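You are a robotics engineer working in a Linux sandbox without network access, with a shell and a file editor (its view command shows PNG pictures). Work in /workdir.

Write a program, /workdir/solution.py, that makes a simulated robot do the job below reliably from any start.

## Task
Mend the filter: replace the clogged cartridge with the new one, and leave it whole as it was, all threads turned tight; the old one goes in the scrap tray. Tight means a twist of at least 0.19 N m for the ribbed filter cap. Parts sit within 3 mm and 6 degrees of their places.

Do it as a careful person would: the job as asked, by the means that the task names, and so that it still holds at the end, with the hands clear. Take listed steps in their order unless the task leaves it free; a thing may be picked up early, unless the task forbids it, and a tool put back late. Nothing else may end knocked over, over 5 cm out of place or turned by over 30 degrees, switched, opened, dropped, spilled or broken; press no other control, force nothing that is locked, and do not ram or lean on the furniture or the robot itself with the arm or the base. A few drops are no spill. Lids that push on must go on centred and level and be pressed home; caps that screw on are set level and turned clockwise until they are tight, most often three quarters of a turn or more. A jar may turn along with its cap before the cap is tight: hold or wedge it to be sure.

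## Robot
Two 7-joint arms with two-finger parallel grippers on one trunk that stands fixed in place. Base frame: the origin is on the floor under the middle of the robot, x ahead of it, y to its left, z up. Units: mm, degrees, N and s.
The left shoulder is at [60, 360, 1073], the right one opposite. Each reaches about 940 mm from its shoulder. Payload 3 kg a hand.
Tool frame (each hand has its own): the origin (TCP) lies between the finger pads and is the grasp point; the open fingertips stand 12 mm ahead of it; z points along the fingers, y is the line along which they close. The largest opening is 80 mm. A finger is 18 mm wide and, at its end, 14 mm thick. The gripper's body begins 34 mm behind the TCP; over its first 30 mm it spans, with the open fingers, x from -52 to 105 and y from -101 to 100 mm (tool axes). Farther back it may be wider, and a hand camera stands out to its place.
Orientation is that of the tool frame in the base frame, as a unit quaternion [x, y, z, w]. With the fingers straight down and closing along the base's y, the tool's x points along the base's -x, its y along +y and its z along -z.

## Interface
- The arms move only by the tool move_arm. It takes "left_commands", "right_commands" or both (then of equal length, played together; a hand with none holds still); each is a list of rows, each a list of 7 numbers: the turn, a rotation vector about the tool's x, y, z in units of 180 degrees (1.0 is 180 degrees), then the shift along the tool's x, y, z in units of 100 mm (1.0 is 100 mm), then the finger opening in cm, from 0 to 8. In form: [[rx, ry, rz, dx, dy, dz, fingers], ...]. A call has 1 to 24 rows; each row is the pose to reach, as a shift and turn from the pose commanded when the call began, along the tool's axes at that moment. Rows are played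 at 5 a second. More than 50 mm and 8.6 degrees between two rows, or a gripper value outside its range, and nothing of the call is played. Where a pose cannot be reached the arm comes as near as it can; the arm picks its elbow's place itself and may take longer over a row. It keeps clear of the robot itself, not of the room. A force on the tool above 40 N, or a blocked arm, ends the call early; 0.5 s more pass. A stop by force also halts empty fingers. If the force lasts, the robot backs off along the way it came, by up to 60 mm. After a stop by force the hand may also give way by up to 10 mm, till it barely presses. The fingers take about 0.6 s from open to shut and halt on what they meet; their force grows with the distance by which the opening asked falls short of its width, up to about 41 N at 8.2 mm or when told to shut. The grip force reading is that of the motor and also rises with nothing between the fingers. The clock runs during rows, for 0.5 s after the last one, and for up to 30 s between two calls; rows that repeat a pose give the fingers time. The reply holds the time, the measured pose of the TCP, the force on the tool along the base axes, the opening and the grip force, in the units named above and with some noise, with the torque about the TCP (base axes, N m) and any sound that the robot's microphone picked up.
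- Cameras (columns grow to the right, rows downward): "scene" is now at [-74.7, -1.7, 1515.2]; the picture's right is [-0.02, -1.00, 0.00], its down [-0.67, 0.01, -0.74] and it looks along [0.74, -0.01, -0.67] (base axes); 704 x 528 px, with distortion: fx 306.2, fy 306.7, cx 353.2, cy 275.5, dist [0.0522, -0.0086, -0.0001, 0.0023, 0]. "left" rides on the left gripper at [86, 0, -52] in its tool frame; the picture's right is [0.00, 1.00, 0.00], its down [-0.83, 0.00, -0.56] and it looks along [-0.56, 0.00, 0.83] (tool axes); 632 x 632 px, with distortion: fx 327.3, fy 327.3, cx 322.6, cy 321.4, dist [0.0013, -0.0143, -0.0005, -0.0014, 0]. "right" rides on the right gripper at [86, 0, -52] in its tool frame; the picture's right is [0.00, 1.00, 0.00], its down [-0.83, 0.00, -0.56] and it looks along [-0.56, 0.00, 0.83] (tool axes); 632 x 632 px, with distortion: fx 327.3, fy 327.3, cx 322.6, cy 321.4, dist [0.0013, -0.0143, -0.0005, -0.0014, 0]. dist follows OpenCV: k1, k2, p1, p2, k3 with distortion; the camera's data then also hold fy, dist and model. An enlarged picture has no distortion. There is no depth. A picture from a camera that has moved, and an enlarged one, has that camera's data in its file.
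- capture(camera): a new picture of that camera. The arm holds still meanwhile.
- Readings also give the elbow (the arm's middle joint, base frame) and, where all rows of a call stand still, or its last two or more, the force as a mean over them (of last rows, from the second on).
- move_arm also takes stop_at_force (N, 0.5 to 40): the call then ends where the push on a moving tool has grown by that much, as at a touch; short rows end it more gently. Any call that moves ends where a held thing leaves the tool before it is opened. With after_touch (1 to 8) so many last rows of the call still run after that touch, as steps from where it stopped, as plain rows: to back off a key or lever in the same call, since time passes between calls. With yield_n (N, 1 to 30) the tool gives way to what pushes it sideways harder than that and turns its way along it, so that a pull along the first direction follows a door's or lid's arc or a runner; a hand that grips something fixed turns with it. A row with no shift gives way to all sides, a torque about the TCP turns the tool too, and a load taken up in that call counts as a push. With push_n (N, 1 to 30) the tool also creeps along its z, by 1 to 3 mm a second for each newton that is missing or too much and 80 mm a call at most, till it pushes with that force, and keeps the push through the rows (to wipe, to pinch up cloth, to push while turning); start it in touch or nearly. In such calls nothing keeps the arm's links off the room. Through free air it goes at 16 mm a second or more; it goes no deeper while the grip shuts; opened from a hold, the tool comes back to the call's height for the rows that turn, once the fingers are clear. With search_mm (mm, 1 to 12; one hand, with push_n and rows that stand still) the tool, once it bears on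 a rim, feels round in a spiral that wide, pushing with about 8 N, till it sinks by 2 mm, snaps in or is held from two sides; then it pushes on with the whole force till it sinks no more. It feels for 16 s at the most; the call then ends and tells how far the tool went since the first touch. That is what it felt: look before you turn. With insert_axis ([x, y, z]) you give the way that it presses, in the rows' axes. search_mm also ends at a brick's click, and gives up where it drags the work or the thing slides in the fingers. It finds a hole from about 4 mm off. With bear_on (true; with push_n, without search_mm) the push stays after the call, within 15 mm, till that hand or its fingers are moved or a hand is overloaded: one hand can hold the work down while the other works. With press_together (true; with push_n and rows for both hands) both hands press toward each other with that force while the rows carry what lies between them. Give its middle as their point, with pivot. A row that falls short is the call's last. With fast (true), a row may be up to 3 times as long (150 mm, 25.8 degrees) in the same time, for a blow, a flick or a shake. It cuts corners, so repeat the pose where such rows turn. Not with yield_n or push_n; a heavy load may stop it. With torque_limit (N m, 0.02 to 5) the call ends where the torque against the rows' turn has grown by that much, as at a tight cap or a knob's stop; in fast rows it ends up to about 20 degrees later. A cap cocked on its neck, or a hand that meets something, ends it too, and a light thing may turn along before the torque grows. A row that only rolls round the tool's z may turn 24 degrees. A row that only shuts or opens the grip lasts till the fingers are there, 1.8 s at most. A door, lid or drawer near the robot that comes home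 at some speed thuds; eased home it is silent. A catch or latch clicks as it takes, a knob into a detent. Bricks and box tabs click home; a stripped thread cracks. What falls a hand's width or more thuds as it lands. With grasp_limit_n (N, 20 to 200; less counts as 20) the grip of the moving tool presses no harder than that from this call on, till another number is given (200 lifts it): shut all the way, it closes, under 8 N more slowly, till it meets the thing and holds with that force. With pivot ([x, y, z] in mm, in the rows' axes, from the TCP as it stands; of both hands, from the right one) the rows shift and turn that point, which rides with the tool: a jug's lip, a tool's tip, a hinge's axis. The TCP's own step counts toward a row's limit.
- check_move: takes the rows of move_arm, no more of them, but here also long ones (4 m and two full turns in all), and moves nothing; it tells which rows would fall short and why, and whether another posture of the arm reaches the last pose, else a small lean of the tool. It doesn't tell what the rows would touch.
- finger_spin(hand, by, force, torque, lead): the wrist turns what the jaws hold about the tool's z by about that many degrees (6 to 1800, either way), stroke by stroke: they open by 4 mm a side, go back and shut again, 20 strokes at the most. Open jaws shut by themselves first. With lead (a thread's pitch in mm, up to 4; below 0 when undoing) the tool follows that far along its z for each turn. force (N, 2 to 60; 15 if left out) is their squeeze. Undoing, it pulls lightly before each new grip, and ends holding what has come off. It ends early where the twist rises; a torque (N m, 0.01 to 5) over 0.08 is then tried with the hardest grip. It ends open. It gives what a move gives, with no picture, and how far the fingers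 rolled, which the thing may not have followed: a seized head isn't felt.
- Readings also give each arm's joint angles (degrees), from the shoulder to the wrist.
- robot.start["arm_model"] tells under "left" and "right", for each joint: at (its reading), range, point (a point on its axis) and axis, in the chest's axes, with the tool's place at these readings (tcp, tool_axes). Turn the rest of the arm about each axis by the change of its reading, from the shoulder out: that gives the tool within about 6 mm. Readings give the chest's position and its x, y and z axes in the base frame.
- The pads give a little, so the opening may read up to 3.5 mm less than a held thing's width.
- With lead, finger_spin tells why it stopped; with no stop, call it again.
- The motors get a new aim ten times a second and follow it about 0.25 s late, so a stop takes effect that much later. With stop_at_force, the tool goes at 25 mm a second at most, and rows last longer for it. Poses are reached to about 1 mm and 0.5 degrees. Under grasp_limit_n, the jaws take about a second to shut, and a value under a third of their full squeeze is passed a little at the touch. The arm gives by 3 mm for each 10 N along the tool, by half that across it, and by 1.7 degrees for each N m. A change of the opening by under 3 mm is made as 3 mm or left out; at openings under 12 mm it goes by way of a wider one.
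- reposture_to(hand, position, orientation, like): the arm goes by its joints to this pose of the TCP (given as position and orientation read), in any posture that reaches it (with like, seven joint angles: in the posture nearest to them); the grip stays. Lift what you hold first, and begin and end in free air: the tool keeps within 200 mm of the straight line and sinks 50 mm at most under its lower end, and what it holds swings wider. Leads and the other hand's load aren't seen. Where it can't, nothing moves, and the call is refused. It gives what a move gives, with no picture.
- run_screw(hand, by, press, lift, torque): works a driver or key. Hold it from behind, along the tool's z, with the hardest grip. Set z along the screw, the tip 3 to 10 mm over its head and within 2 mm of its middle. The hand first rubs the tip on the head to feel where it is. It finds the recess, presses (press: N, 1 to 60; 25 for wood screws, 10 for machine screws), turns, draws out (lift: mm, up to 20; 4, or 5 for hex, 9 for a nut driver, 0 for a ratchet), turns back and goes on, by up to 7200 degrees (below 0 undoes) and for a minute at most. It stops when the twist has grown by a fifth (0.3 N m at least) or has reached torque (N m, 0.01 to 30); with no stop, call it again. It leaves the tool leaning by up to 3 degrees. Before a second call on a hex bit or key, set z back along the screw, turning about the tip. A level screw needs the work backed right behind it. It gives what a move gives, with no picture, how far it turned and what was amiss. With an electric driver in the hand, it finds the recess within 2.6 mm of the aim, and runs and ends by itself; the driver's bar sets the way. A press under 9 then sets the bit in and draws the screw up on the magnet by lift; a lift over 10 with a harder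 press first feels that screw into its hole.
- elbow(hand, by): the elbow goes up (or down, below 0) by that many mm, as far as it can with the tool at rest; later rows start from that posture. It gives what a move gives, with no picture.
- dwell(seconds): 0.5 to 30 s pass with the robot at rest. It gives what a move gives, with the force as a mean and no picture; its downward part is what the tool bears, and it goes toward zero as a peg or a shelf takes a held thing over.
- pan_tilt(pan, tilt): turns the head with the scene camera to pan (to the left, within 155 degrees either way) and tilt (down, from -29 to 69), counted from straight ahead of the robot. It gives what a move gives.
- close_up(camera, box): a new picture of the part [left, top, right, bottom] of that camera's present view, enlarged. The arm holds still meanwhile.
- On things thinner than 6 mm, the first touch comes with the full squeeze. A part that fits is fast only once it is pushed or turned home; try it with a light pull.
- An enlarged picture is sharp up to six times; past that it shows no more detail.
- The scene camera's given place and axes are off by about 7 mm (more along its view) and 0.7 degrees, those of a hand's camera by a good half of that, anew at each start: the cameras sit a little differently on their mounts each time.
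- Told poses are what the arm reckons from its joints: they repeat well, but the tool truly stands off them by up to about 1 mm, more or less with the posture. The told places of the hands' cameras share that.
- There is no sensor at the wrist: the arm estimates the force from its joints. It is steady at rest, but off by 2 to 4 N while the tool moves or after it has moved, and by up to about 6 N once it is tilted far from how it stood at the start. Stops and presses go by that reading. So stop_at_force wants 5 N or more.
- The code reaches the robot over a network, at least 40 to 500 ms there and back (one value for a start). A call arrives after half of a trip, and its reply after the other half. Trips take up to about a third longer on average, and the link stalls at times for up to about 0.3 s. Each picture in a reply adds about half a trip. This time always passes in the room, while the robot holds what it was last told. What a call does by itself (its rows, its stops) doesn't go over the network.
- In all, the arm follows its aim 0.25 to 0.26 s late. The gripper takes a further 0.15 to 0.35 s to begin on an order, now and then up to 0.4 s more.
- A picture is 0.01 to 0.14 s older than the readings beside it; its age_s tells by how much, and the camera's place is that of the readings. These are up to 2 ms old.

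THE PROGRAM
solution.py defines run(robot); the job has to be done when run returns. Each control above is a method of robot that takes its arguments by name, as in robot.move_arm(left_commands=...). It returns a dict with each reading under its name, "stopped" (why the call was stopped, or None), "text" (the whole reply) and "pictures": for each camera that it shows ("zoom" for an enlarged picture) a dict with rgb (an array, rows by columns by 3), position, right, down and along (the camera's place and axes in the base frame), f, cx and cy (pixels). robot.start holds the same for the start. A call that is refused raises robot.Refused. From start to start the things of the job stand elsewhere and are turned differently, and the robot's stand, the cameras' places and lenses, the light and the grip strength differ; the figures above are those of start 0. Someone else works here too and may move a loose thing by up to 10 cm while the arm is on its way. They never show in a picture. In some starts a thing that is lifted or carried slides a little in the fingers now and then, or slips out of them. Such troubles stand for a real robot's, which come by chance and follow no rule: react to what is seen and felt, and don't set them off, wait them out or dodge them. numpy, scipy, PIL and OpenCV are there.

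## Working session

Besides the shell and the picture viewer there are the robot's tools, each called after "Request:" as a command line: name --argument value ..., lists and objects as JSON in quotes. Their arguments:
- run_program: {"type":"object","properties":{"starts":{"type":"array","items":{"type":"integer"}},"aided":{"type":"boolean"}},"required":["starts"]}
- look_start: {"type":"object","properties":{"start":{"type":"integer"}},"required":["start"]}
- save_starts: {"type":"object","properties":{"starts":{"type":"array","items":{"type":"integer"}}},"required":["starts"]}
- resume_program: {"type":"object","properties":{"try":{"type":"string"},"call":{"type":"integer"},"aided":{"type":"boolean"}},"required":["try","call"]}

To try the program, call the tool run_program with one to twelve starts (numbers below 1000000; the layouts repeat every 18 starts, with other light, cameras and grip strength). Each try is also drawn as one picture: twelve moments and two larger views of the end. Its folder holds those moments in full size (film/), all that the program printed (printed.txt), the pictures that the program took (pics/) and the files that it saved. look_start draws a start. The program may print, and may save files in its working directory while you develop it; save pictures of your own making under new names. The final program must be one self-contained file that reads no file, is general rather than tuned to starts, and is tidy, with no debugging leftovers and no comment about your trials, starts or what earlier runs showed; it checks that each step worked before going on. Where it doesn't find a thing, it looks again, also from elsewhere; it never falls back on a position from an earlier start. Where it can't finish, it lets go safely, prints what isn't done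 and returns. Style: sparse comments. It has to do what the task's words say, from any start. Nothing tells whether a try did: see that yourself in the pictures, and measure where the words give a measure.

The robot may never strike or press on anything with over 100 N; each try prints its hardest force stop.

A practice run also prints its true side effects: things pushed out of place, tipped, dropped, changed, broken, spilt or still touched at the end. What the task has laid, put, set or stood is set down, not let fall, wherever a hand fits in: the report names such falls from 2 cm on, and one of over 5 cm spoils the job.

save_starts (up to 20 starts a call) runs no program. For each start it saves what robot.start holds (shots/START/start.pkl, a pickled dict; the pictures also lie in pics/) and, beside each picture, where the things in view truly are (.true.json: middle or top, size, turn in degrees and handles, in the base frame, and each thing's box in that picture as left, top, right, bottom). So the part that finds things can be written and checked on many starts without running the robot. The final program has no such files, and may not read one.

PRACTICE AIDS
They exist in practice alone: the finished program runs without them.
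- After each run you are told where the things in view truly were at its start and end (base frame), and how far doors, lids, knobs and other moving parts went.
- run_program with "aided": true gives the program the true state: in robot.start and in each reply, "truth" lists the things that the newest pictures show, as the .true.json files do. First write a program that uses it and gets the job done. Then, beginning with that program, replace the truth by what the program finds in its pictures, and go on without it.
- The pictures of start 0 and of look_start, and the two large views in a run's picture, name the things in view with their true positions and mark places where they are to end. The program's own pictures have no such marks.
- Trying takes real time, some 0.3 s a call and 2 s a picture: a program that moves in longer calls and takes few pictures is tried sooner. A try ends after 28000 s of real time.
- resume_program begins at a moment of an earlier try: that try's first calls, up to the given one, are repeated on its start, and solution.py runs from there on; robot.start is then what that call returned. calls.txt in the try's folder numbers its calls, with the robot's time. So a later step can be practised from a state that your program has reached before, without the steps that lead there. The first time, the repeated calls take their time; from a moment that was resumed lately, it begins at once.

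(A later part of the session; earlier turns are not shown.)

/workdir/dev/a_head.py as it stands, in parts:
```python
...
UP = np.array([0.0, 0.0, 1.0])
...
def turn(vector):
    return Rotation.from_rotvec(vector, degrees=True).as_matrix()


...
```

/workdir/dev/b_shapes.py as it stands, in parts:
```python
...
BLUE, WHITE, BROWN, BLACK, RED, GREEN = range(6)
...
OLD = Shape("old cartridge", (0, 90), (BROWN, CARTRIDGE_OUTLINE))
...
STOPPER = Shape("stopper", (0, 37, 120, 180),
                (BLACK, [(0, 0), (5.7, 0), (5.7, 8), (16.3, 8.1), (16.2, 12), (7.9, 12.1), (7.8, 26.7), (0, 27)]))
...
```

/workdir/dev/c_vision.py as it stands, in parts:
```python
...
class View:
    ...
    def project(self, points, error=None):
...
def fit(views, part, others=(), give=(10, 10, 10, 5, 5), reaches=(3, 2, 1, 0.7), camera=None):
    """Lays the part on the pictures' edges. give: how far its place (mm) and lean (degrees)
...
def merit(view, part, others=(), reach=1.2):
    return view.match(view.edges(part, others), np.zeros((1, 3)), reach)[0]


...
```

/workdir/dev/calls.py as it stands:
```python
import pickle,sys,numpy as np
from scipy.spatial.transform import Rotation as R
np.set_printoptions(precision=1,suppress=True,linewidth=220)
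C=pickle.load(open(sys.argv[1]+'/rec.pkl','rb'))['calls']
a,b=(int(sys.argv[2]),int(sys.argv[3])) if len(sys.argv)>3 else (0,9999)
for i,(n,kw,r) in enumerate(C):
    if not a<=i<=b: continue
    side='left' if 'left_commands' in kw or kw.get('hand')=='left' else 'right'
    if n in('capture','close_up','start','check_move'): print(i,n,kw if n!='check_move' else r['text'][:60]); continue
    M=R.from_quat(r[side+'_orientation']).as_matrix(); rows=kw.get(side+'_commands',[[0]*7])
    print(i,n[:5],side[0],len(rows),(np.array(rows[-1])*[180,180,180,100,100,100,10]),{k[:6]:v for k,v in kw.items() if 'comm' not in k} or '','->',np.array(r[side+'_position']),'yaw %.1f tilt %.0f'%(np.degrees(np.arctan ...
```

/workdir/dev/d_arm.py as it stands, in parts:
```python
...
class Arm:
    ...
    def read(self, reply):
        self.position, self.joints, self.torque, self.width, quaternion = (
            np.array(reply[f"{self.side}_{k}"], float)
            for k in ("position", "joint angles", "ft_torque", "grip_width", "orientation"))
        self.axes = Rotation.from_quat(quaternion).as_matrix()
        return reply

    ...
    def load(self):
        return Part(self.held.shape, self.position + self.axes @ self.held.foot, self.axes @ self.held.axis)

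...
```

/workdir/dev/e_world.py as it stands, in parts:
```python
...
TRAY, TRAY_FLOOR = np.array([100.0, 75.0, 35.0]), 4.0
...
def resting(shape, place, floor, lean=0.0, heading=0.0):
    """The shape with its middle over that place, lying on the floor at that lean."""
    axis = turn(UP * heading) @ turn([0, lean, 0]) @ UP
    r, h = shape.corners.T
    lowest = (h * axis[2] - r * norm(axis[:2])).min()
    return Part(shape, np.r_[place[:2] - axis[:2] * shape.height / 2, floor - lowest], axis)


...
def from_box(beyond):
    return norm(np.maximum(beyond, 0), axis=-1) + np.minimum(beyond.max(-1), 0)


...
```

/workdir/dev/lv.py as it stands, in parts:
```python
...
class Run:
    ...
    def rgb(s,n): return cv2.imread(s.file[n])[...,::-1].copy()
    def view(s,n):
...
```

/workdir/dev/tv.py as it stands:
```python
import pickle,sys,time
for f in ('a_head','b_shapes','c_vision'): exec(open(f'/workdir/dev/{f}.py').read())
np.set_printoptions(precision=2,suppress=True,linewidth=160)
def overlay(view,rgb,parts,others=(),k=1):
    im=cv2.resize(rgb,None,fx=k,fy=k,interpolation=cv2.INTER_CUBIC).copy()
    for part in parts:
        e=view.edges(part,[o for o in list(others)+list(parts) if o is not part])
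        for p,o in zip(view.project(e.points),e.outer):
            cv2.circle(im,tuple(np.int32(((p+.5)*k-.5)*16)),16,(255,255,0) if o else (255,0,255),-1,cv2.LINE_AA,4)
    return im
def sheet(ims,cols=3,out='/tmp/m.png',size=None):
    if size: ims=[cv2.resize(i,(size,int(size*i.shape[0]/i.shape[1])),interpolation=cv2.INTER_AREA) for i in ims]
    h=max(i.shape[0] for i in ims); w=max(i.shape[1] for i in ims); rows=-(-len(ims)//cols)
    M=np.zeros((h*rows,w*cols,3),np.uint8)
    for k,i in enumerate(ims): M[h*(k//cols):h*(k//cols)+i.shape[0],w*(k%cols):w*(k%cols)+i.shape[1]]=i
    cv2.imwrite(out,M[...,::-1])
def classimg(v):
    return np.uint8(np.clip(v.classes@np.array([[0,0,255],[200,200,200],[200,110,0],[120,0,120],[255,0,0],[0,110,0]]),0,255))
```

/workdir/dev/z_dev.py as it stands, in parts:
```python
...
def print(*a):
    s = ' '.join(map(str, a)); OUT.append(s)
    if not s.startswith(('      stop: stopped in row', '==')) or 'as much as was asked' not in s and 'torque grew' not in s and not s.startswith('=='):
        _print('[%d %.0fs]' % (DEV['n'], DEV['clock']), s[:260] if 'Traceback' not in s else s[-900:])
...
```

```bash
cd /workdir; python3 dev/calls.py runs/034_start0 124 140 | cut -c1-250; grep -e REPOST runs/034_*/log.txt; echo; awk '$1>=200 && $1<=360 || /Trouble/' runs/034_start3/log.txt | cut -c1-170 | head -70
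```

```text
124 check_move every row is in reach
125 move_ l 5 [-0.6 -0.  -4.7 -2.9  0.8 52.3 54.9]  -> [ 740.4 -123.7  928.5] yaw -30.7 tilt 10 w 55.0 F [0.2, -0.1, 0.1] Tz -0.01 [34 63  2 41 -3 64  5] 
126 capture {'camera': 'left'}
127 move_ l 13 [ 0.1  0.  -0.   7.9 -0.  44.4 54.9] {'stop_a': 9} -> [ 740.3 -123.5  883.4] yaw -30.7 tilt 10 w 55.0 F [-0.2, 0.2, -0.8] Tz -0.15 [34 66  2 43 -3 60  5] 
128 move_ l 2 [0. 0. 0. 0. 0. 0. 0.] {'grasp_': 200} -> [ 740.3 -123.5  883.5] yaw -30.7 tilt 10 w 33.0 F [-0.3, 0.1, -0.8] Tz -0.14 [34 66  2 43 -3 60  5] 
129 move_ l 10 [  0.    0.    0.   -2.1  -0.  -11.8   0. ] {'stop_a': 10} -> [ 740.7 -123.6  894.8] yaw -30.7 tilt 10 w 33.0 F [0.2, 0.2, -0.8] Tz -0.15 [34 65  2 43 -3 61  5] 
130 move_ l 11 [   0.     0.     0.   -18.1   -0.4 -102.2    0. ]  -> [ 739.1 -122.4  998.3] yaw -30.7 tilt 10 w 33.0 F [0.7, 0.9, -1.3] Tz -0.14 [34 67  2 25 -3 77  5] 
131 check_move left hand would fall short: row 3, 4, 5, 6, 7, 8, 9, 10, 11,
132 check_move left hand would fall short: row 1 (row 1: the arm is stretch
133 repos l 1 [0 0 0 0 0 0 0] {'hand': 'left', 'positi': [672.27255144202, 262.79209728323417, 1060.3182355578294], 'like': [8.795006697483007, 7.905812133829933, 0.02285191428623151, 112.88090315214883, 1.1675028774100835, 49.191571287510165, -6.880
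134 move_ l 10 [-0.1  0.1  0.1 16.3 -0.7 90.8  0. ]  -> [671.8 262.7 968.1] yaw -14.9 tilt 10 w 33.0 F [0.6, 0.7, -1.6] Tz -0.05 [  8  14   0 118   1  36  -7] 
135 capture {'camera': 'left'}
136 move_ l 10 [ 0.2 -0.2  0.  18.2 -0.8 97.3  0. ]  -> [670.6 262.9 869. ] yaw -14.9 tilt 10 w 33.0 F [-0.7, 0.2, -0.5] Tz -0.06 [  8  24   0 120   1  24  -7] 
137 capture {'camera': 'left'}
138 move_ l 4 [ 0.  -0.1  0.   1.  -0.   5.2  0. ]  -> [670.6 262.7 863.8] yaw -14.9 tilt 10 w 33.0 F [-0.8, 0.6, -1.8] Tz -0.09 [  8  25   0 120   1  24  -7] 
139 move_ l 6 [ 0.   0.   0.   2.5  0.  13.7  0. ] {'stop_a': 7} -> [670.7 262.9 849.6] yaw -14.9 tilt 10 w 33.0 F [1.3, 0.6, -1.2] Tz -0.11 [  8  27   0 119   1  22  -7] 
140 move_ l 14 [ 0.   0.   0.   2.5 -0.  13.6  0. ] {'stop_a': 6} -> [671.5 262.8 844.4] yaw -14.9 tilt 10 w 33.0 F [0.8, 0.6, 0.4] Tz 0.05 [  8  28   0 119   1  22  -7] stopped in row 8 (left hand): 
runs/034_start0/log.txt:131  277s REPOSTURE [ 0.  34.9 67.   2.6 25.4 -3.2 77.5  5.3]

201  376s closed  14.3
Trouble: the stopper slipped out of the fingers.
216  401s first   filter+ [ 759. -148.  803.] 0* [0.78]
219  406s study   filter+ [ 759. -149.  805.] 0* [0.78 0.71]
219  406s seated  stopper [ 746. -154.  900.] 0* [  0.35 -13.22  -5.13   1.31]
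219  406s seated  new car [ 759. -149.  839.] 1* [ 0.78 -0.86 -0.4  -0.37]
219  406s FIND_DROPPED_PARTS 
227  422s first   old car [715. 265. 799.] 1* [0.81]
230  427s study   old car [715. 265. 799.] 0* [0.81 0.79]
230  427s seated  stopper [724. 255. 849.] 1* [  0.17   9.78 -10.39 -10.03]
233  432s first   stopper [717. 167. 755.] 180* [0.   0.81 0.8  0.54 0.49 0.25 0.25]
238  438s first   stopper [753. 179. 755.] 180* [0.59 0.51 0.38 0.37 0.   0.   0.  ]
241  444s study   stopper [753. 180. 755.] 176* [0.49 0.62]
244  450s first   filter+ [ 759. -148.  804.] 0* [0.67]
247  455s study   filter+ [ 759. -148.  804.] 0* [0.63 0.66]
247  455s seated  new car [ 759. -149.  838.] 0* [ 0.7   0.07 -0.45 -0.42]
247  455s INSERT_STOPPER 
250  460s first   stopper [757. 182. 755.] 178* [0.65 0.   0.   0.   0.   0.   0.  ]
253  466s study   stopper [756. 180. 754.] 177* [0.51 0.52]
261  474s sighted stopper [746. 180. 759.] 124* 0.73
264  484s first   stopper [757. 171. 759.] 125* [0.54 0.   0.   0.   0.   0.   0.  ]
267  489s study   stopper [757. 172. 759.] 123* [0.45 0.35]
267  489s sighted stopper [746. 180. 759.] 124* 0.72
267  489s sighted stopper [747. 177. 759.] 123* 0.69
267  489s sighted stopper [746. 180. 760.] 39* 0.69
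267  489s sighted stopper [746. 179. 760.] 41* 0.69
267  489s sighted stopper [747. 177. 759.] 123* 0.67
267  489s sighted stopper [ 715. -151.  755.] 120* 0.38
267  489s sighted stopper [ 875. -600.  755.] 119* 0.35
267  489s sighted stopper [ 716. -153.  755.] 0* 0.33
267  489s sighted stopper [ 875. -603.  755.] 123* 0.33
267  489s sighted stopper [ 629. -685.  755.] 118* 0.3
267  489s sighted stopper [1146.  517.  755.] 116* 0.25
267  489s sighted stopper [ 718. -154.  755.] 116* 0.22
267  489s sighted stopper [ 872. -601.  756.] 37* 0.22
267  489s sighted stopper [ 718. -154.  755.] 118* 0.22
267  489s sighted stopper [1148.  515.  755.] 122* 0.21
267  489s sighted stopper [1145.  517.  756.] 38* 0.2
267  489s sighted stopper [ 718. -154.  755.] 0* 0.18
273  500s first   stopper [756. 179. 759.] 125* [0.61 0.   0.   0.   0.   0.   0.  ]
276  506s study   stopper [756. 179. 759.] 120* [0.6  0.61]
281  518s there   stopper [756. 179. 759.] 120* [ 0.59  0.44 -0.09 -0.07]
283  527s closed  35.4
284  530s SLID    [35.4 35. ]
288  542s closed  35.0
295  555s held    stopper [880.  60. 883.] 60* [ 0.   -0.47  0.04  0.23]
Trouble: the stopper sits badly in the fingers.
Trouble: there is no room for the stopper.
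308  591s first   filter+ [ 759. -148.  803.] 0* [0.78]
311  596s study   filter+ [ 759. -149.  804.] 0* [0.78 0.72]
311  596s seated  stopper [ 761. -160.  895.] 0* [  0.31   1.52 -11.67  -3.72]
311  596s seated  new car [ 759. -149.  839.] 0* [ 0.77 -0.55 -0.55 -0.48]
311  596s FIND_DROPPED_PARTS 
319  611s first   old car [856. 214. 758.] 91* [0.   0.19 0.19]
327  621s sighted old car [897. 227. 759.] 88* 0.35
327  621s sighted old car [897. 228. 759.] 88* 0.34
327  621s sighted old car [865. 225. 758.] 91* 0.31
327  621s sighted old car [863. 225. 759.] 92* 0.3
327  621s sighted old car [862. 219. 796.] 0* 0.27
327  621s sighted old car [900. 221. 759.] 90* 0.26
327  621s sighted old car [861. 220. 796.] 0* 0.26
327  621s sighted old car [898. 220. 759.] 92* 0.21
Trouble: the old cartridge is nowhere to be seen.
360  672s first   filter+ [ 759. -148.  803.] 0* [0.78]
Trouble: the stopper is nowhere to be seen.
Trouble: the stopper is nowhere to be seen.
Trouble: the stopper is nowhere to be seen.
Trouble: the stopper is nowhere to be seen.
Trouble: the stopper is nowhere to be seen.
```

View /workdir/runs/034_start3/film.png

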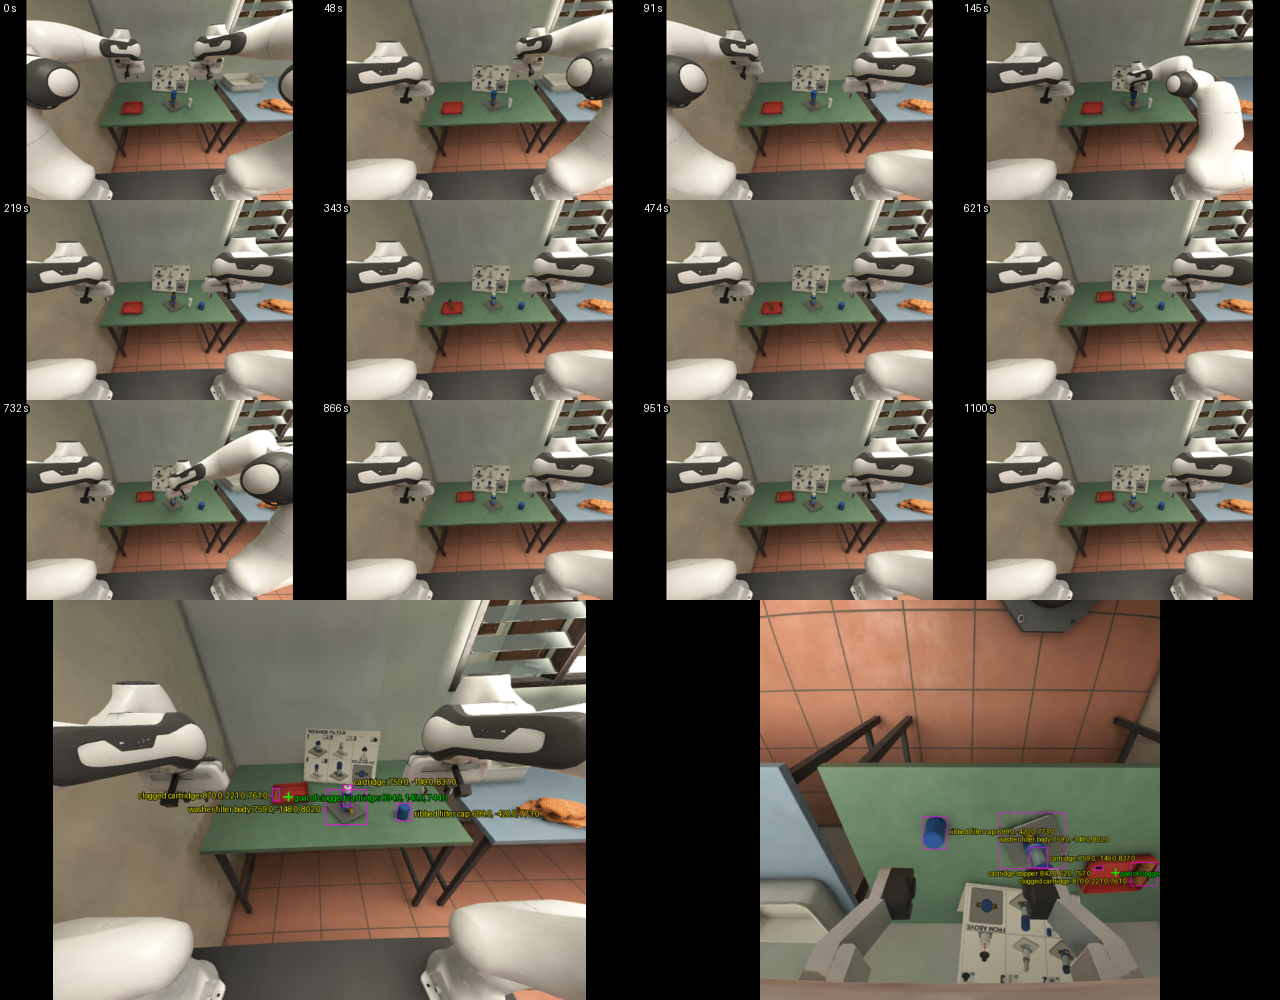

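```bash
cd /workdir; python3 dev/calls.py runs/034_start3 274 300 x | grep -v check_m | cut -c1-200; cat > /tmp/v.py <<'E'
import sys
exec(open('/workdir/dev/lv.py').read())
r=Run(sys.argv[1]); ims=[cv2.resize(r.rgb(int(n)),(480,480),interpolation=cv2.INTER_AREA) for n in sys.argv[2:]]
while len(ims)%3: ims.append(0*ims[0])
cv2.imwrite('/tmp/v.png',np.vstack([np.hstack(ims[i:i+3]) for i in range(0,len(ims),3)])[...,::-1])
E
python3 /tmp/v.py runs/034_start3 233 238 273 276 281 295
```

```text
275 move_ l 19 [  0.1  -0.  -80.1  -0.5   0.7 -14.8  30. ]  -> [755.4 179.1 896. ] yaw -14.7 tilt 0 w 29.9 F [0.2, 0.1, -0.6] Tz -0.07  
276 capture {'camera': 'left'}
278 move_ l 24 [ 11.5   8.1 106.9   1.3  -0.1  48.6  47.5]  -> [754.8 178.9 847.4] yaw -122.3 tilt 12 w 47.9 F [0.7, 0.2, -1.6] Tz 0.02  
279 move_ l 17 [ 5.  -6.9 71.2  1.9  5.5 31.6 47.5]  -> [753.5 180.  815.7] yaw 166.7 tilt 20 w 47.9 F [-0.6, 0.3, 0.2] Tz -0.04  
280 move_ l 4 [ 0.1 -0.1 -0.   3.5  0.2  9.4 47.5]  -> [753.9 179.4 805. ] yaw 166.7 tilt 20 w 47.9 F [-0.7, 0.4, -0.3] Tz 0.05  
281 capture {'camera': 'left'}
282 move_ l 13 [ 0.  -0.1 -0.  15.2 -0.  42.2 47.5] {'stop_a': 9} -> [752.8 179.3 760.5] yaw 166.9 tilt 20 w 47.9 F [0.5, -0.8, -0.4] Tz -0.09  
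283 move_ l 2 [0. 0. 0. 0. 0. 0. 0.] {'grasp_': 200} -> [753.1 179.3 760.6] yaw 166.9 tilt 20 w 35.4 F [0.3, -0.1, -0.8] Tz -0.08  
284 move_ l 10 [  0.    0.    0.   -4.1  -0.  -11.3   0. ] {'stop_a': 10} -> [753.8 179.2 772.6] yaw 166.9 tilt 20 w 35.0 F [0.6, 1.0, -2.2] Tz -0.06  
285 move_ l 10 [ 0.   0.   0.   4.  -0.  11.3  0. ] {'stop_a': 6} -> [752.8 179.7 760.9] yaw 166.9 tilt 20 w 35.4 F [1.0, -0.1, -1.6] Tz 0.02  
286 move_ l 2 [ 0.   0.   0.   0.   0.   0.  47.5]  -> [752.9 179.7 760.9] yaw 166.9 tilt 20 w 47.3 F [1.2, 0.7, -1.0] Tz 0.04  
287 move_ l 4 [ 0.   0.   0.   0.2  0.1  0.  47.5]  -> [752.9 179.7 760.9] yaw 166.9 tilt 20 w 47.3 F [1.1, 0.6, -0.9] Tz 0.04  
288 move_ l 2 [0. 0. 0. 0. 0. 0. 0.] {'grasp_': 200} -> [753.3 179.3 761.1] yaw 167.0 tilt 20 w 35.0 F [-0.4, -0.8, 0.2] Tz -0.11  
289 move_ l 10 [  0.    0.    0.   -4.1  -0.  -11.3   0. ] {'stop_a': 10} -> [753.7 179.5 772.1] yaw 166.9 tilt 20 w 35.0 F [-1.0, 1.4, -3.8] Tz -0.02  
290 move_ l 4 [  0.    0.    0.   -6.4   0.1 -17.    0. ]  -> [753.1 178.7 790.8] yaw 166.9 tilt 20 w 34.7 F [-0.4, 0.2, -3.6] Tz -0.06  
292 move_ l 11 [   0.     0.     0.   -38.     0.2 -103.4    0. ]  -> [753.1 179.1 900.5] yaw 166.9 tilt 20 w 34.3 F [-0.5, 1.3, -2.3] Tz -0.02  
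293 move_ l 16 [  2.4  59.9 -14.  138.9  88.  -50.9   0. ]  -> [877.3  59.5 900.1] yaw -179.6 tilt 40 w 34.3 F [1.5, 0.0, -0.6] Tz -0.15  
294 move_ l 4 [ -0.    0.1   0.  -11.8  -0.2  14.    0. ]  -> [877.7  59.6 882. ] yaw -179.4 tilt 40 w 32.3 F [2.8, -1.0, -2.9] Tz 0.02  
295 capture {'camera': 'left'}
296 move_ l 8 [  0.    0.    0.   44.5   0.2 -53.2   0. ]  -> [877.4  59.5 951.4] yaw -179.6 tilt 40 w 32.0 F [0.9, 0.2, -1.9] Tz 0.05  
297 move_ l 24 [  0.    0.    0.  -46.2  -0.2  55.3   0. ] {'stop_a': 7} -> [877.9  59.5 879.6] yaw -179.6 tilt 40 w 32.0 F [1.4, -0.5, -1.1] Tz 0.03  
298 move_ l 24 [ -0.    0.   -0.  -46.2  -0.2  55.2   0. ] {'stop_a': 7} -> [877.8  59.6 842.4] yaw -179.7 tilt 40 w 32.3 F [1.8, -1.3, -0.7] Tz 0.2  stopped in row 14 (left hand):
299 move_ l 2 [ 0.   0.   0.   0.   0.   0.  47.3]  -> [877.7  59.7 842.5] yaw -179.5 tilt 40 w 47.3 F [2.9, -0.6, -1.5] Tz 0.19  
300 move_ l 12 [  0.    0.    0.   76.8  -0.5 -91.1  47.3]  -> [877.4  60.7 961.6] yaw -179.5 tilt 40 w 47.3 F [1.5, -0.7, 0.6] Tz 0.03  
```

View /tmp/v.png

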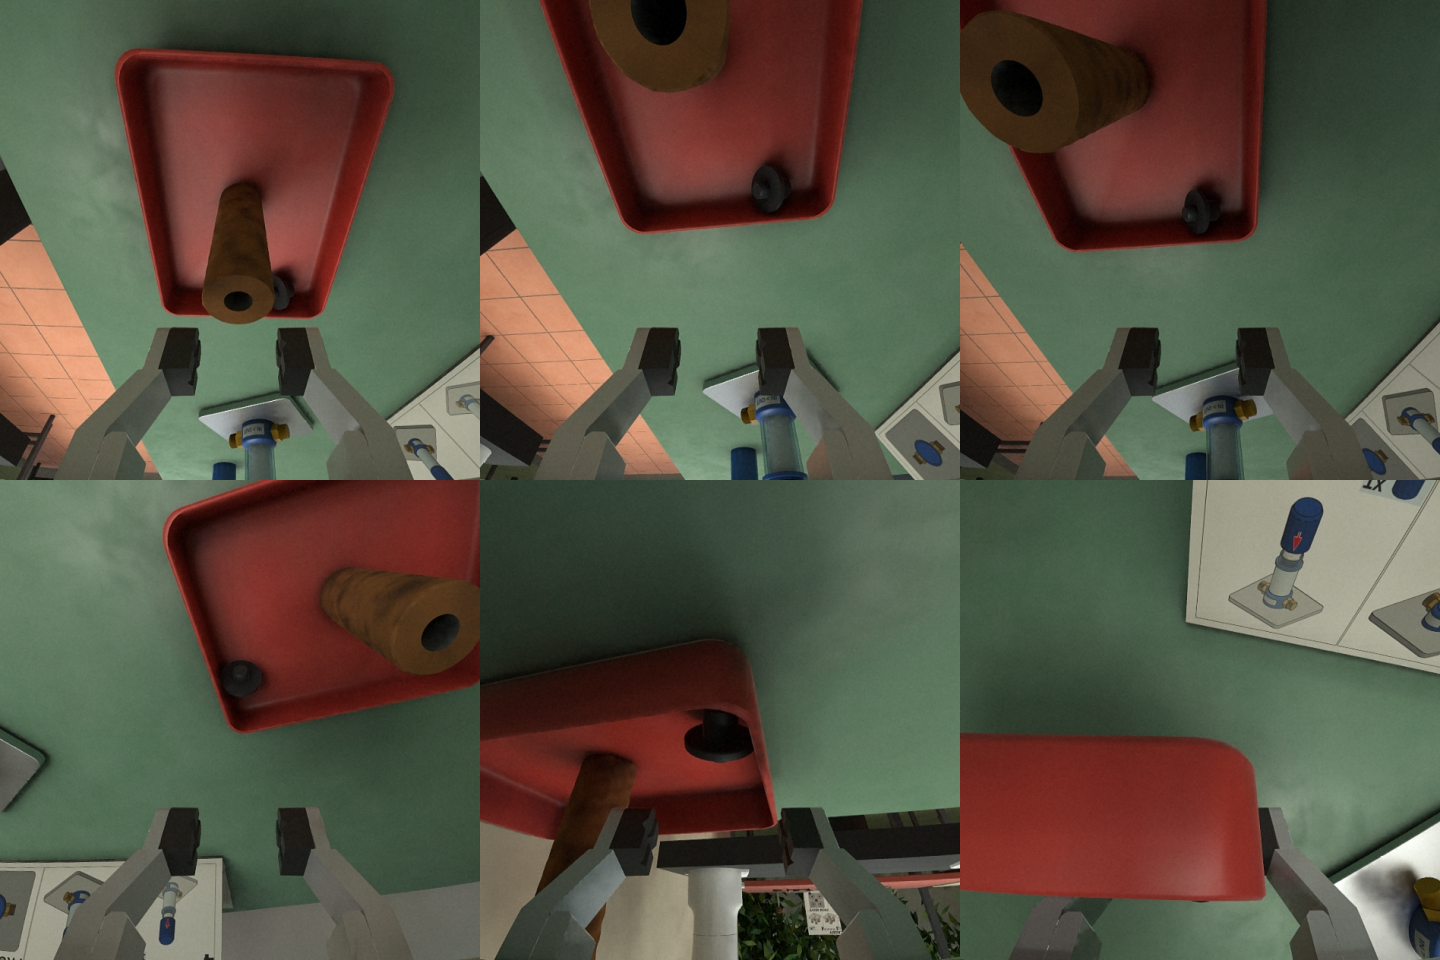

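```bash
cd /workdir; python3 - <<'E'
exec(open('/workdir/dev/lv.py').read())
r=Run('runs/034_start3'); print([(n,list(r.calls[n][2]['pictures'])) for n in sorted(r.file) if 310<n<360])
E
python3 /tmp/v.py runs/034_start3 319 325 326 336 339 342
```

```text
[(311, ['right']), (319, ['left']), (324, ['scene']), (325, ['zoom']), (326, ['zoom']), (327, ['zoom']), (330, ['left']), (333, ['left']), (336, ['left']), (339, ['left']), (345, ['right']), (349, ['right']), (352, ['right']), (355, ['right'])]Traceback (most recent call last):
  File "/tmp/v.py", line 3, in <module>
    r=Run(sys.argv[1]); ims=[cv2.resize(r.rgb(int(n)),(480,480),interpolation=cv2.INTER_AREA) for n in sys.argv[2:]]
                                        ~~~~~^^^^^^^^
  File "<string>", line 15, in rgb
KeyError: 342
```

```bash
cd /workdir; python3 /tmp/v.py runs/034_start3 319 325 330 333 336 339
```

```text
(no output)
```

View /tmp/v.png

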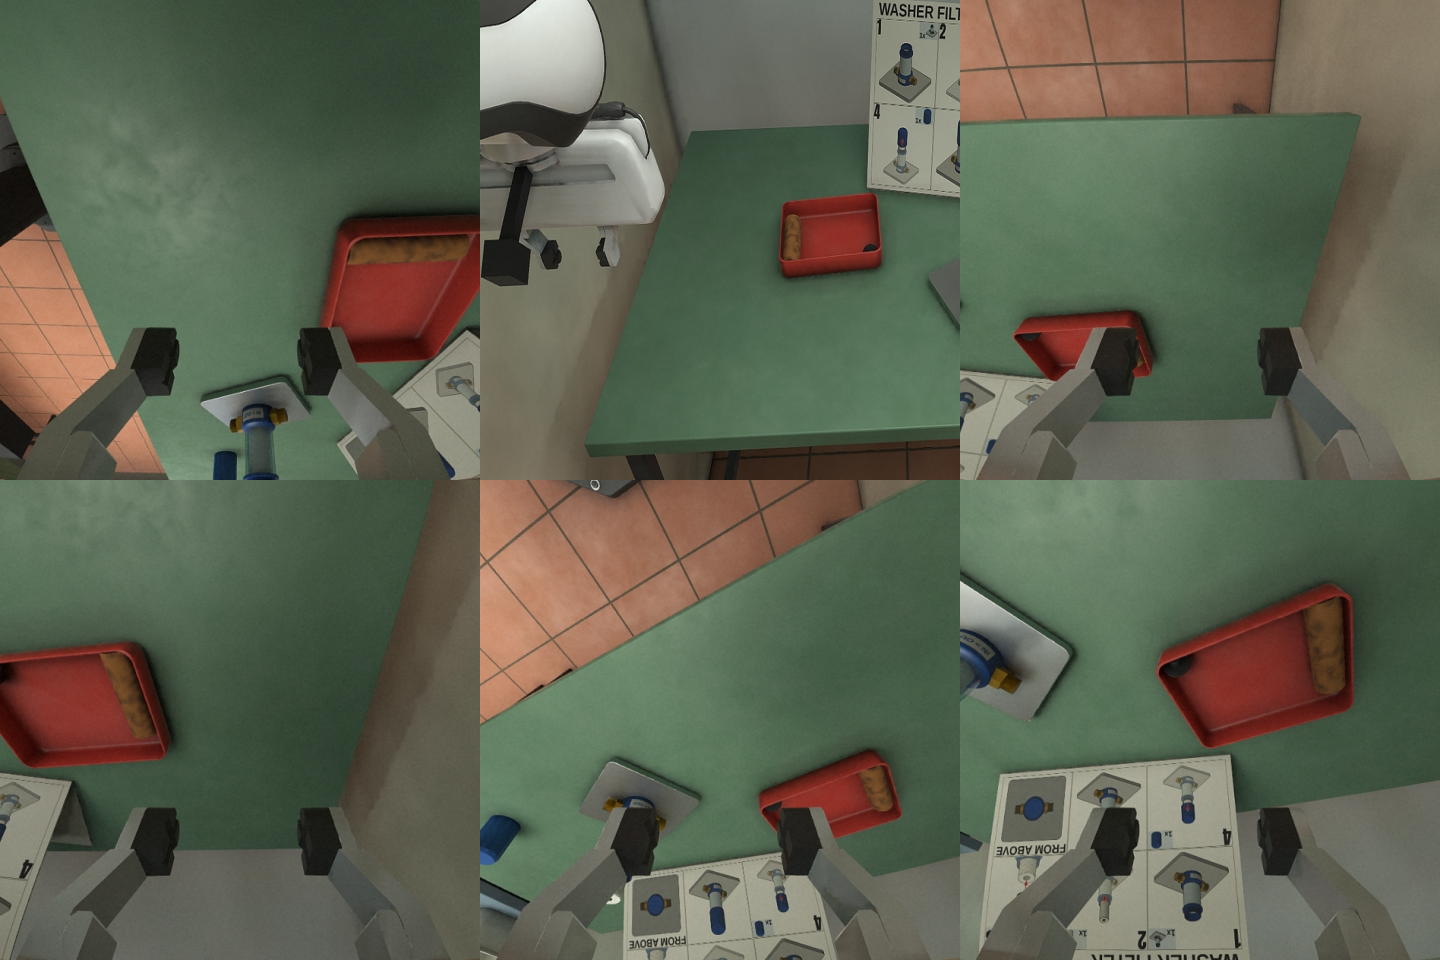

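```bash
cd /workdir; cat > /tmp/t9.py <<'E'
exec(open('/workdir/dev/lv.py').read())
r=Run('runs/034_start3')
class Tray(namedtuple('T','origin axes')):
    def contains(s,points):
        p=(points-s.origin)@s.axes
        return (abs(from_box(abs(p[...,:2])-TRAY[:2]+2))<2.5)&(p[...,2]<TRAY[2]+1)
tray=Tray(np.array([894.,145,741]),turn(UP*-86))
old=resting(OLD,np.array([870.,221]),744.5,90,4)
st=resting(STOPPER,np.array([842.,62]),744.5,120,0)
ims=[]
for n in (319,325,333,336,339):
    v=r.view(n)
    p=fit([v],old,[tray],(8,8,2,8,8),(5,3,2))
    print(n,p.middle,merit(v,p,[],1.5),merit(v,p,[tray],1.5),merit(v,p,[tray],1.2))
    c=v.project(p.middle).astype(int); t=v.project(tray.origin).astype(int); rgb=r.rgb(n)
    print('  cart',rgb[c[1]-2:c[1]+3,c[0]-2:c[0]+3].mean((0,1)),v.classes[c[1]-2:c[1]+3,c[0]-2:c[0]+3].mean((0,1)),'tray',rgb[t[1],t[0]],v.classes[t[1],t[0]])
    ims.append(cv2.resize(np.uint8(v.classes[...,[BROWN,RED,BLACK]]*255),(400,400)))
cv2.imwrite('/tmp/v.png',np.hstack(ims)[...,::-1])
E
python3 /tmp/t9.py
```

```text
319 [871.1  220.46 761.48] 0.3380281690140845 0.800000026308257 0.800000026308257
  cart [75.   48.   25.88] [0. 0. 1. 0. 0. 0.] tray [145  52  45] [0. 0. 0. 0. 1. 0.]
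325 [865.39 220.74 760.64] 0.5727865729533451 0.6106136291007686 0.6106136291007686
  cart [116.76  78.24  43.24] [0. 0. 1. 0. 0. 0.] tray [144  47  38] [0. 0. 0. 0. 1. 0.]
333 [872.14 221.6  761.39] 0.34929576390226125 0.8 0.8
  cart [84.96 55.92 29.56] [0. 0. 1. 0. 0. 0.] tray [142  53  44] [0. 0. 0. 0. 1. 0.]
336 [871.6  221.6  761.27] 0.5460606964541154 0.7843262030153858 0.784254502276985
  cart [110.72  73.76  41.6 ] [0. 0. 1. 0. 0. 0.] tray [145  47  38] [0. 0. 0. 0. 1. 0.]
339 [871.21 221.16 761.35] 0.60812216745296 0.7989366319444444 0.7939447473596644
  cart [95.36 63.   33.  ] [0. 0. 1. 0. 0. 0.] tray [127  42  36] [0. 0. 0. 0. 1. 0.]
```

View /tmp/v.png

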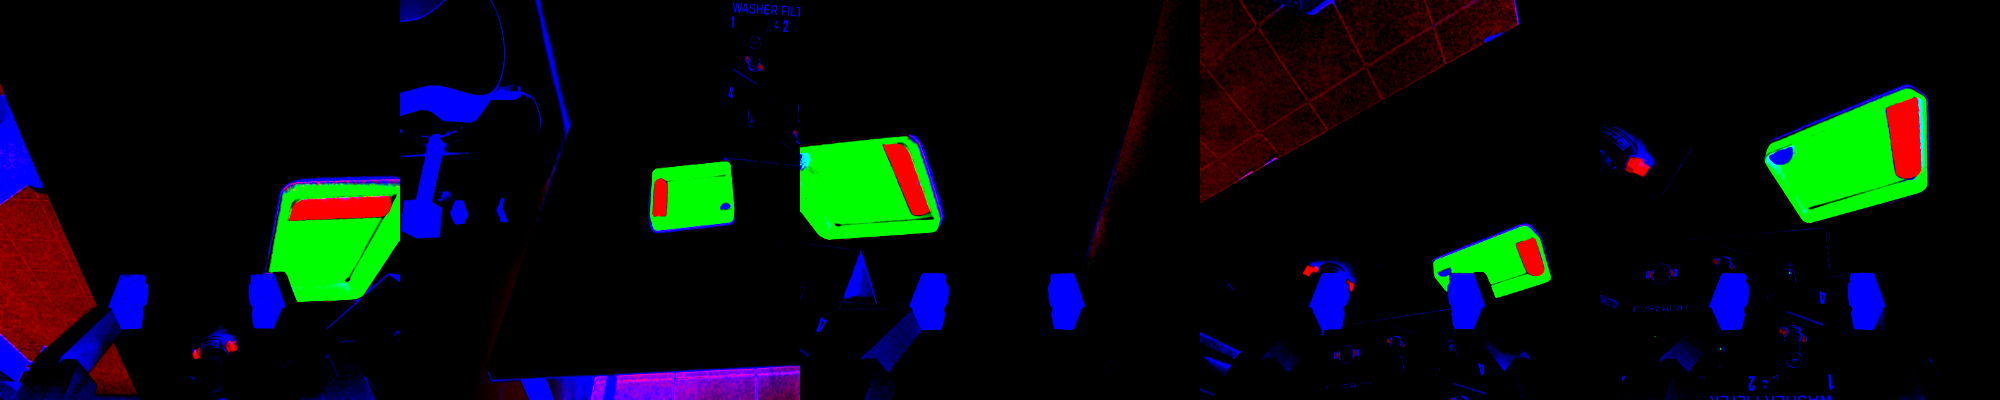

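```bash
cd /workdir; python3 - <<'E'
import pickle,numpy as np
from scipy.spatial.transform import Rotation as R
np.set_printoptions(precision=1,suppress=True,linewidth=200)
C=pickle.load(open('/workdir/runs/034_start0/rec.pkl','rb'))['calls']
r=C[130][2]; M=R.from_quat(r['left_orientation']).as_matrix(); p=np.array(r['left_position'])
rows=np.array(C[131][1]['left_commands'])
print(np.c_[p+rows[:,3:6]*100@M.T,rows[:,:3]*180][[0,1,2,3,4,-2,-1]])
print(C[131][2]['text'][:500]); print(C[133][1], C[133][2]['clock'], C[132][2]['clock'])
E
grep -c REPOST runs/034_*/log.txt; grep -n "others" dev/[e-g]_*.py | cut -c1-190
```

```text
[[ 739.1 -122.4  998.3    0.     0.     0. ]
 [ 735.9 -104.   997.3   -0.1    0.    -0.7]
 [ 732.7  -85.6  996.4   -0.3    0.    -1.5]
 [ 729.5  -67.2  995.4   -0.4    0.1   -2.2]
 [ 726.2  -48.8  994.4   -0.6    0.1   -2.9]
 [ 671.6  263.8  978.    -3.1    0.   -15.4]
 [ 671.6  263.8  968.    -3.1    0.   -15.4]]
left hand would fall short: row 3, 4, 5, 6, 7, 8, 9, 10, 11, 12, 13, 14, 15, 16, 17, 18, 19, 20, 21, 22, 23 (row 3: joint 4 at its end (1 is at the shoulder); short by 16.0 mm and 1.0 degrees; another posture of the arm reaches the last pose)
runs/034_start0/log.txt:1
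runs/034_start1/log.txt:0
runs/034_start10/log.txt:0
runs/034_start11/log.txt:0
runs/034_start12/log.txt:0
runs/034_start13/log.txt:0
runs/034_start3/log.txt:0
runs/034_start4/log.txt:0
runs/034_start5/log.txt:0
runs/034_start7/log.txt:0
runs/034_start8/log.txt:0
runs/034_start9/log.txt:0
dev/e_world.py:62:    def others(self, part):
dev/e_world.py:68:        for other in self.others(part):
dev/e_world.py:158:        others = [] if BODY in part.shape.members else self.others(part)
dev/e_world.py:159:        return (all(from_part(part.middle, other) > 0 for other in others)
dev/e_world.py:178:        others = self.others(Part(shape, None, None))
dev/e_world.py:206:                part = fit([view], part, others, (8, 8, 2, lean, lean), (5, 3, 2))
dev/e_world.py:208:                    found.append((merit(view, part, others, 1.5), part))
dev/f_hands.py:141:        others = self.bench.others(guess)
dev/f_hands.py:146:            part = fit([first], slide([first], guess, 32, others), others, give_of(guess, 4, 1))
dev/f_hands.py:147:            hits = [(merit(first, part, others, 2) * self.bench.room_for(part), part)]
dev/f_hands.py:159:            parts = [fit(views, part, others, give_of(part, 10, 10), (6, 5, 4, 3, 2, 1, 0.7), arm.camera)]
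dev/f_hands.py:161:            parts = [fit(views, hit, others, give_of(hit, 5, 1 if len(hits) > 1 else 3), (5, 3, 2, 1, 0.7))
dev/f_hands.py:163:        part = max(parts, key=lambda p: likeness(views, p, others))
dev/f_hands.py:164:        merits = [merit(view, part, others) for view in views]
dev/f_hands.py:207:    def still_there(self, view, part, others, within=3, least=SEEN):
dev/f_hands.py:208:        seen = fit([view], part, others, (2, 2, 0.3, 0.5, 0.5), (2, 1, 0.7))
dev/f_hands.py:209:        log("there", seen, [merit(view, seen, others), *(seen.foot - part.foot)], view)
dev/f_hands.py:210:        if merit(view, seen, others) < least or norm(seen.middle - part.middle) > within:
dev/f_hands.py:262:        self.still_there(arm.look(), part, self.bench.others(part))
dev/f_hands.py:302:        score, load = follow([view], arm.load, self.bench.others(arm.held), 16, arm.axes.T[::2])
dev/f_hands.py:331:                seen = self.still_there(self.review(arm), base, self.bench.others(base) + [arm.load], least=FAINT)
dev/f_hands.py:435:                self.still_there(arm.look(), part, self.bench.others(part), least=FAINT)
dev/f_hands.py:453:            neighbours = (self.find(other.shape).part for other in bench.others(part)
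dev/g_job.py:71:        score, part = follow(views, guess, self.bench.others(guess), play, directions)
dev/g_job.py:78:        others = self.bench.others(Part(CAP, None, None))
dev/g_job.py:81:        caps = (fit(views, guess, others, (8, 8, 8, 12, 12), (9, 6, 4, 2, 1)) for guess in guesses)
dev/g_job.py:82:        cap = max(caps, key=lambda cap: mean_merit(views, cap, others))
dev/g_job.py:83:        log("cocked", cap, mean_merit(views, cap, others), *views)
dev/g_job.py:84:        if mean_merit(views, cap, others) > SURE:
dev/g_job.py:200:            self.still_there(plan.arm.look(), old, self.bench.others(old), 6)Traceback (most recent call last):
  File "<stdin>", line 8, in <module>
KeyError: 'clock'
```

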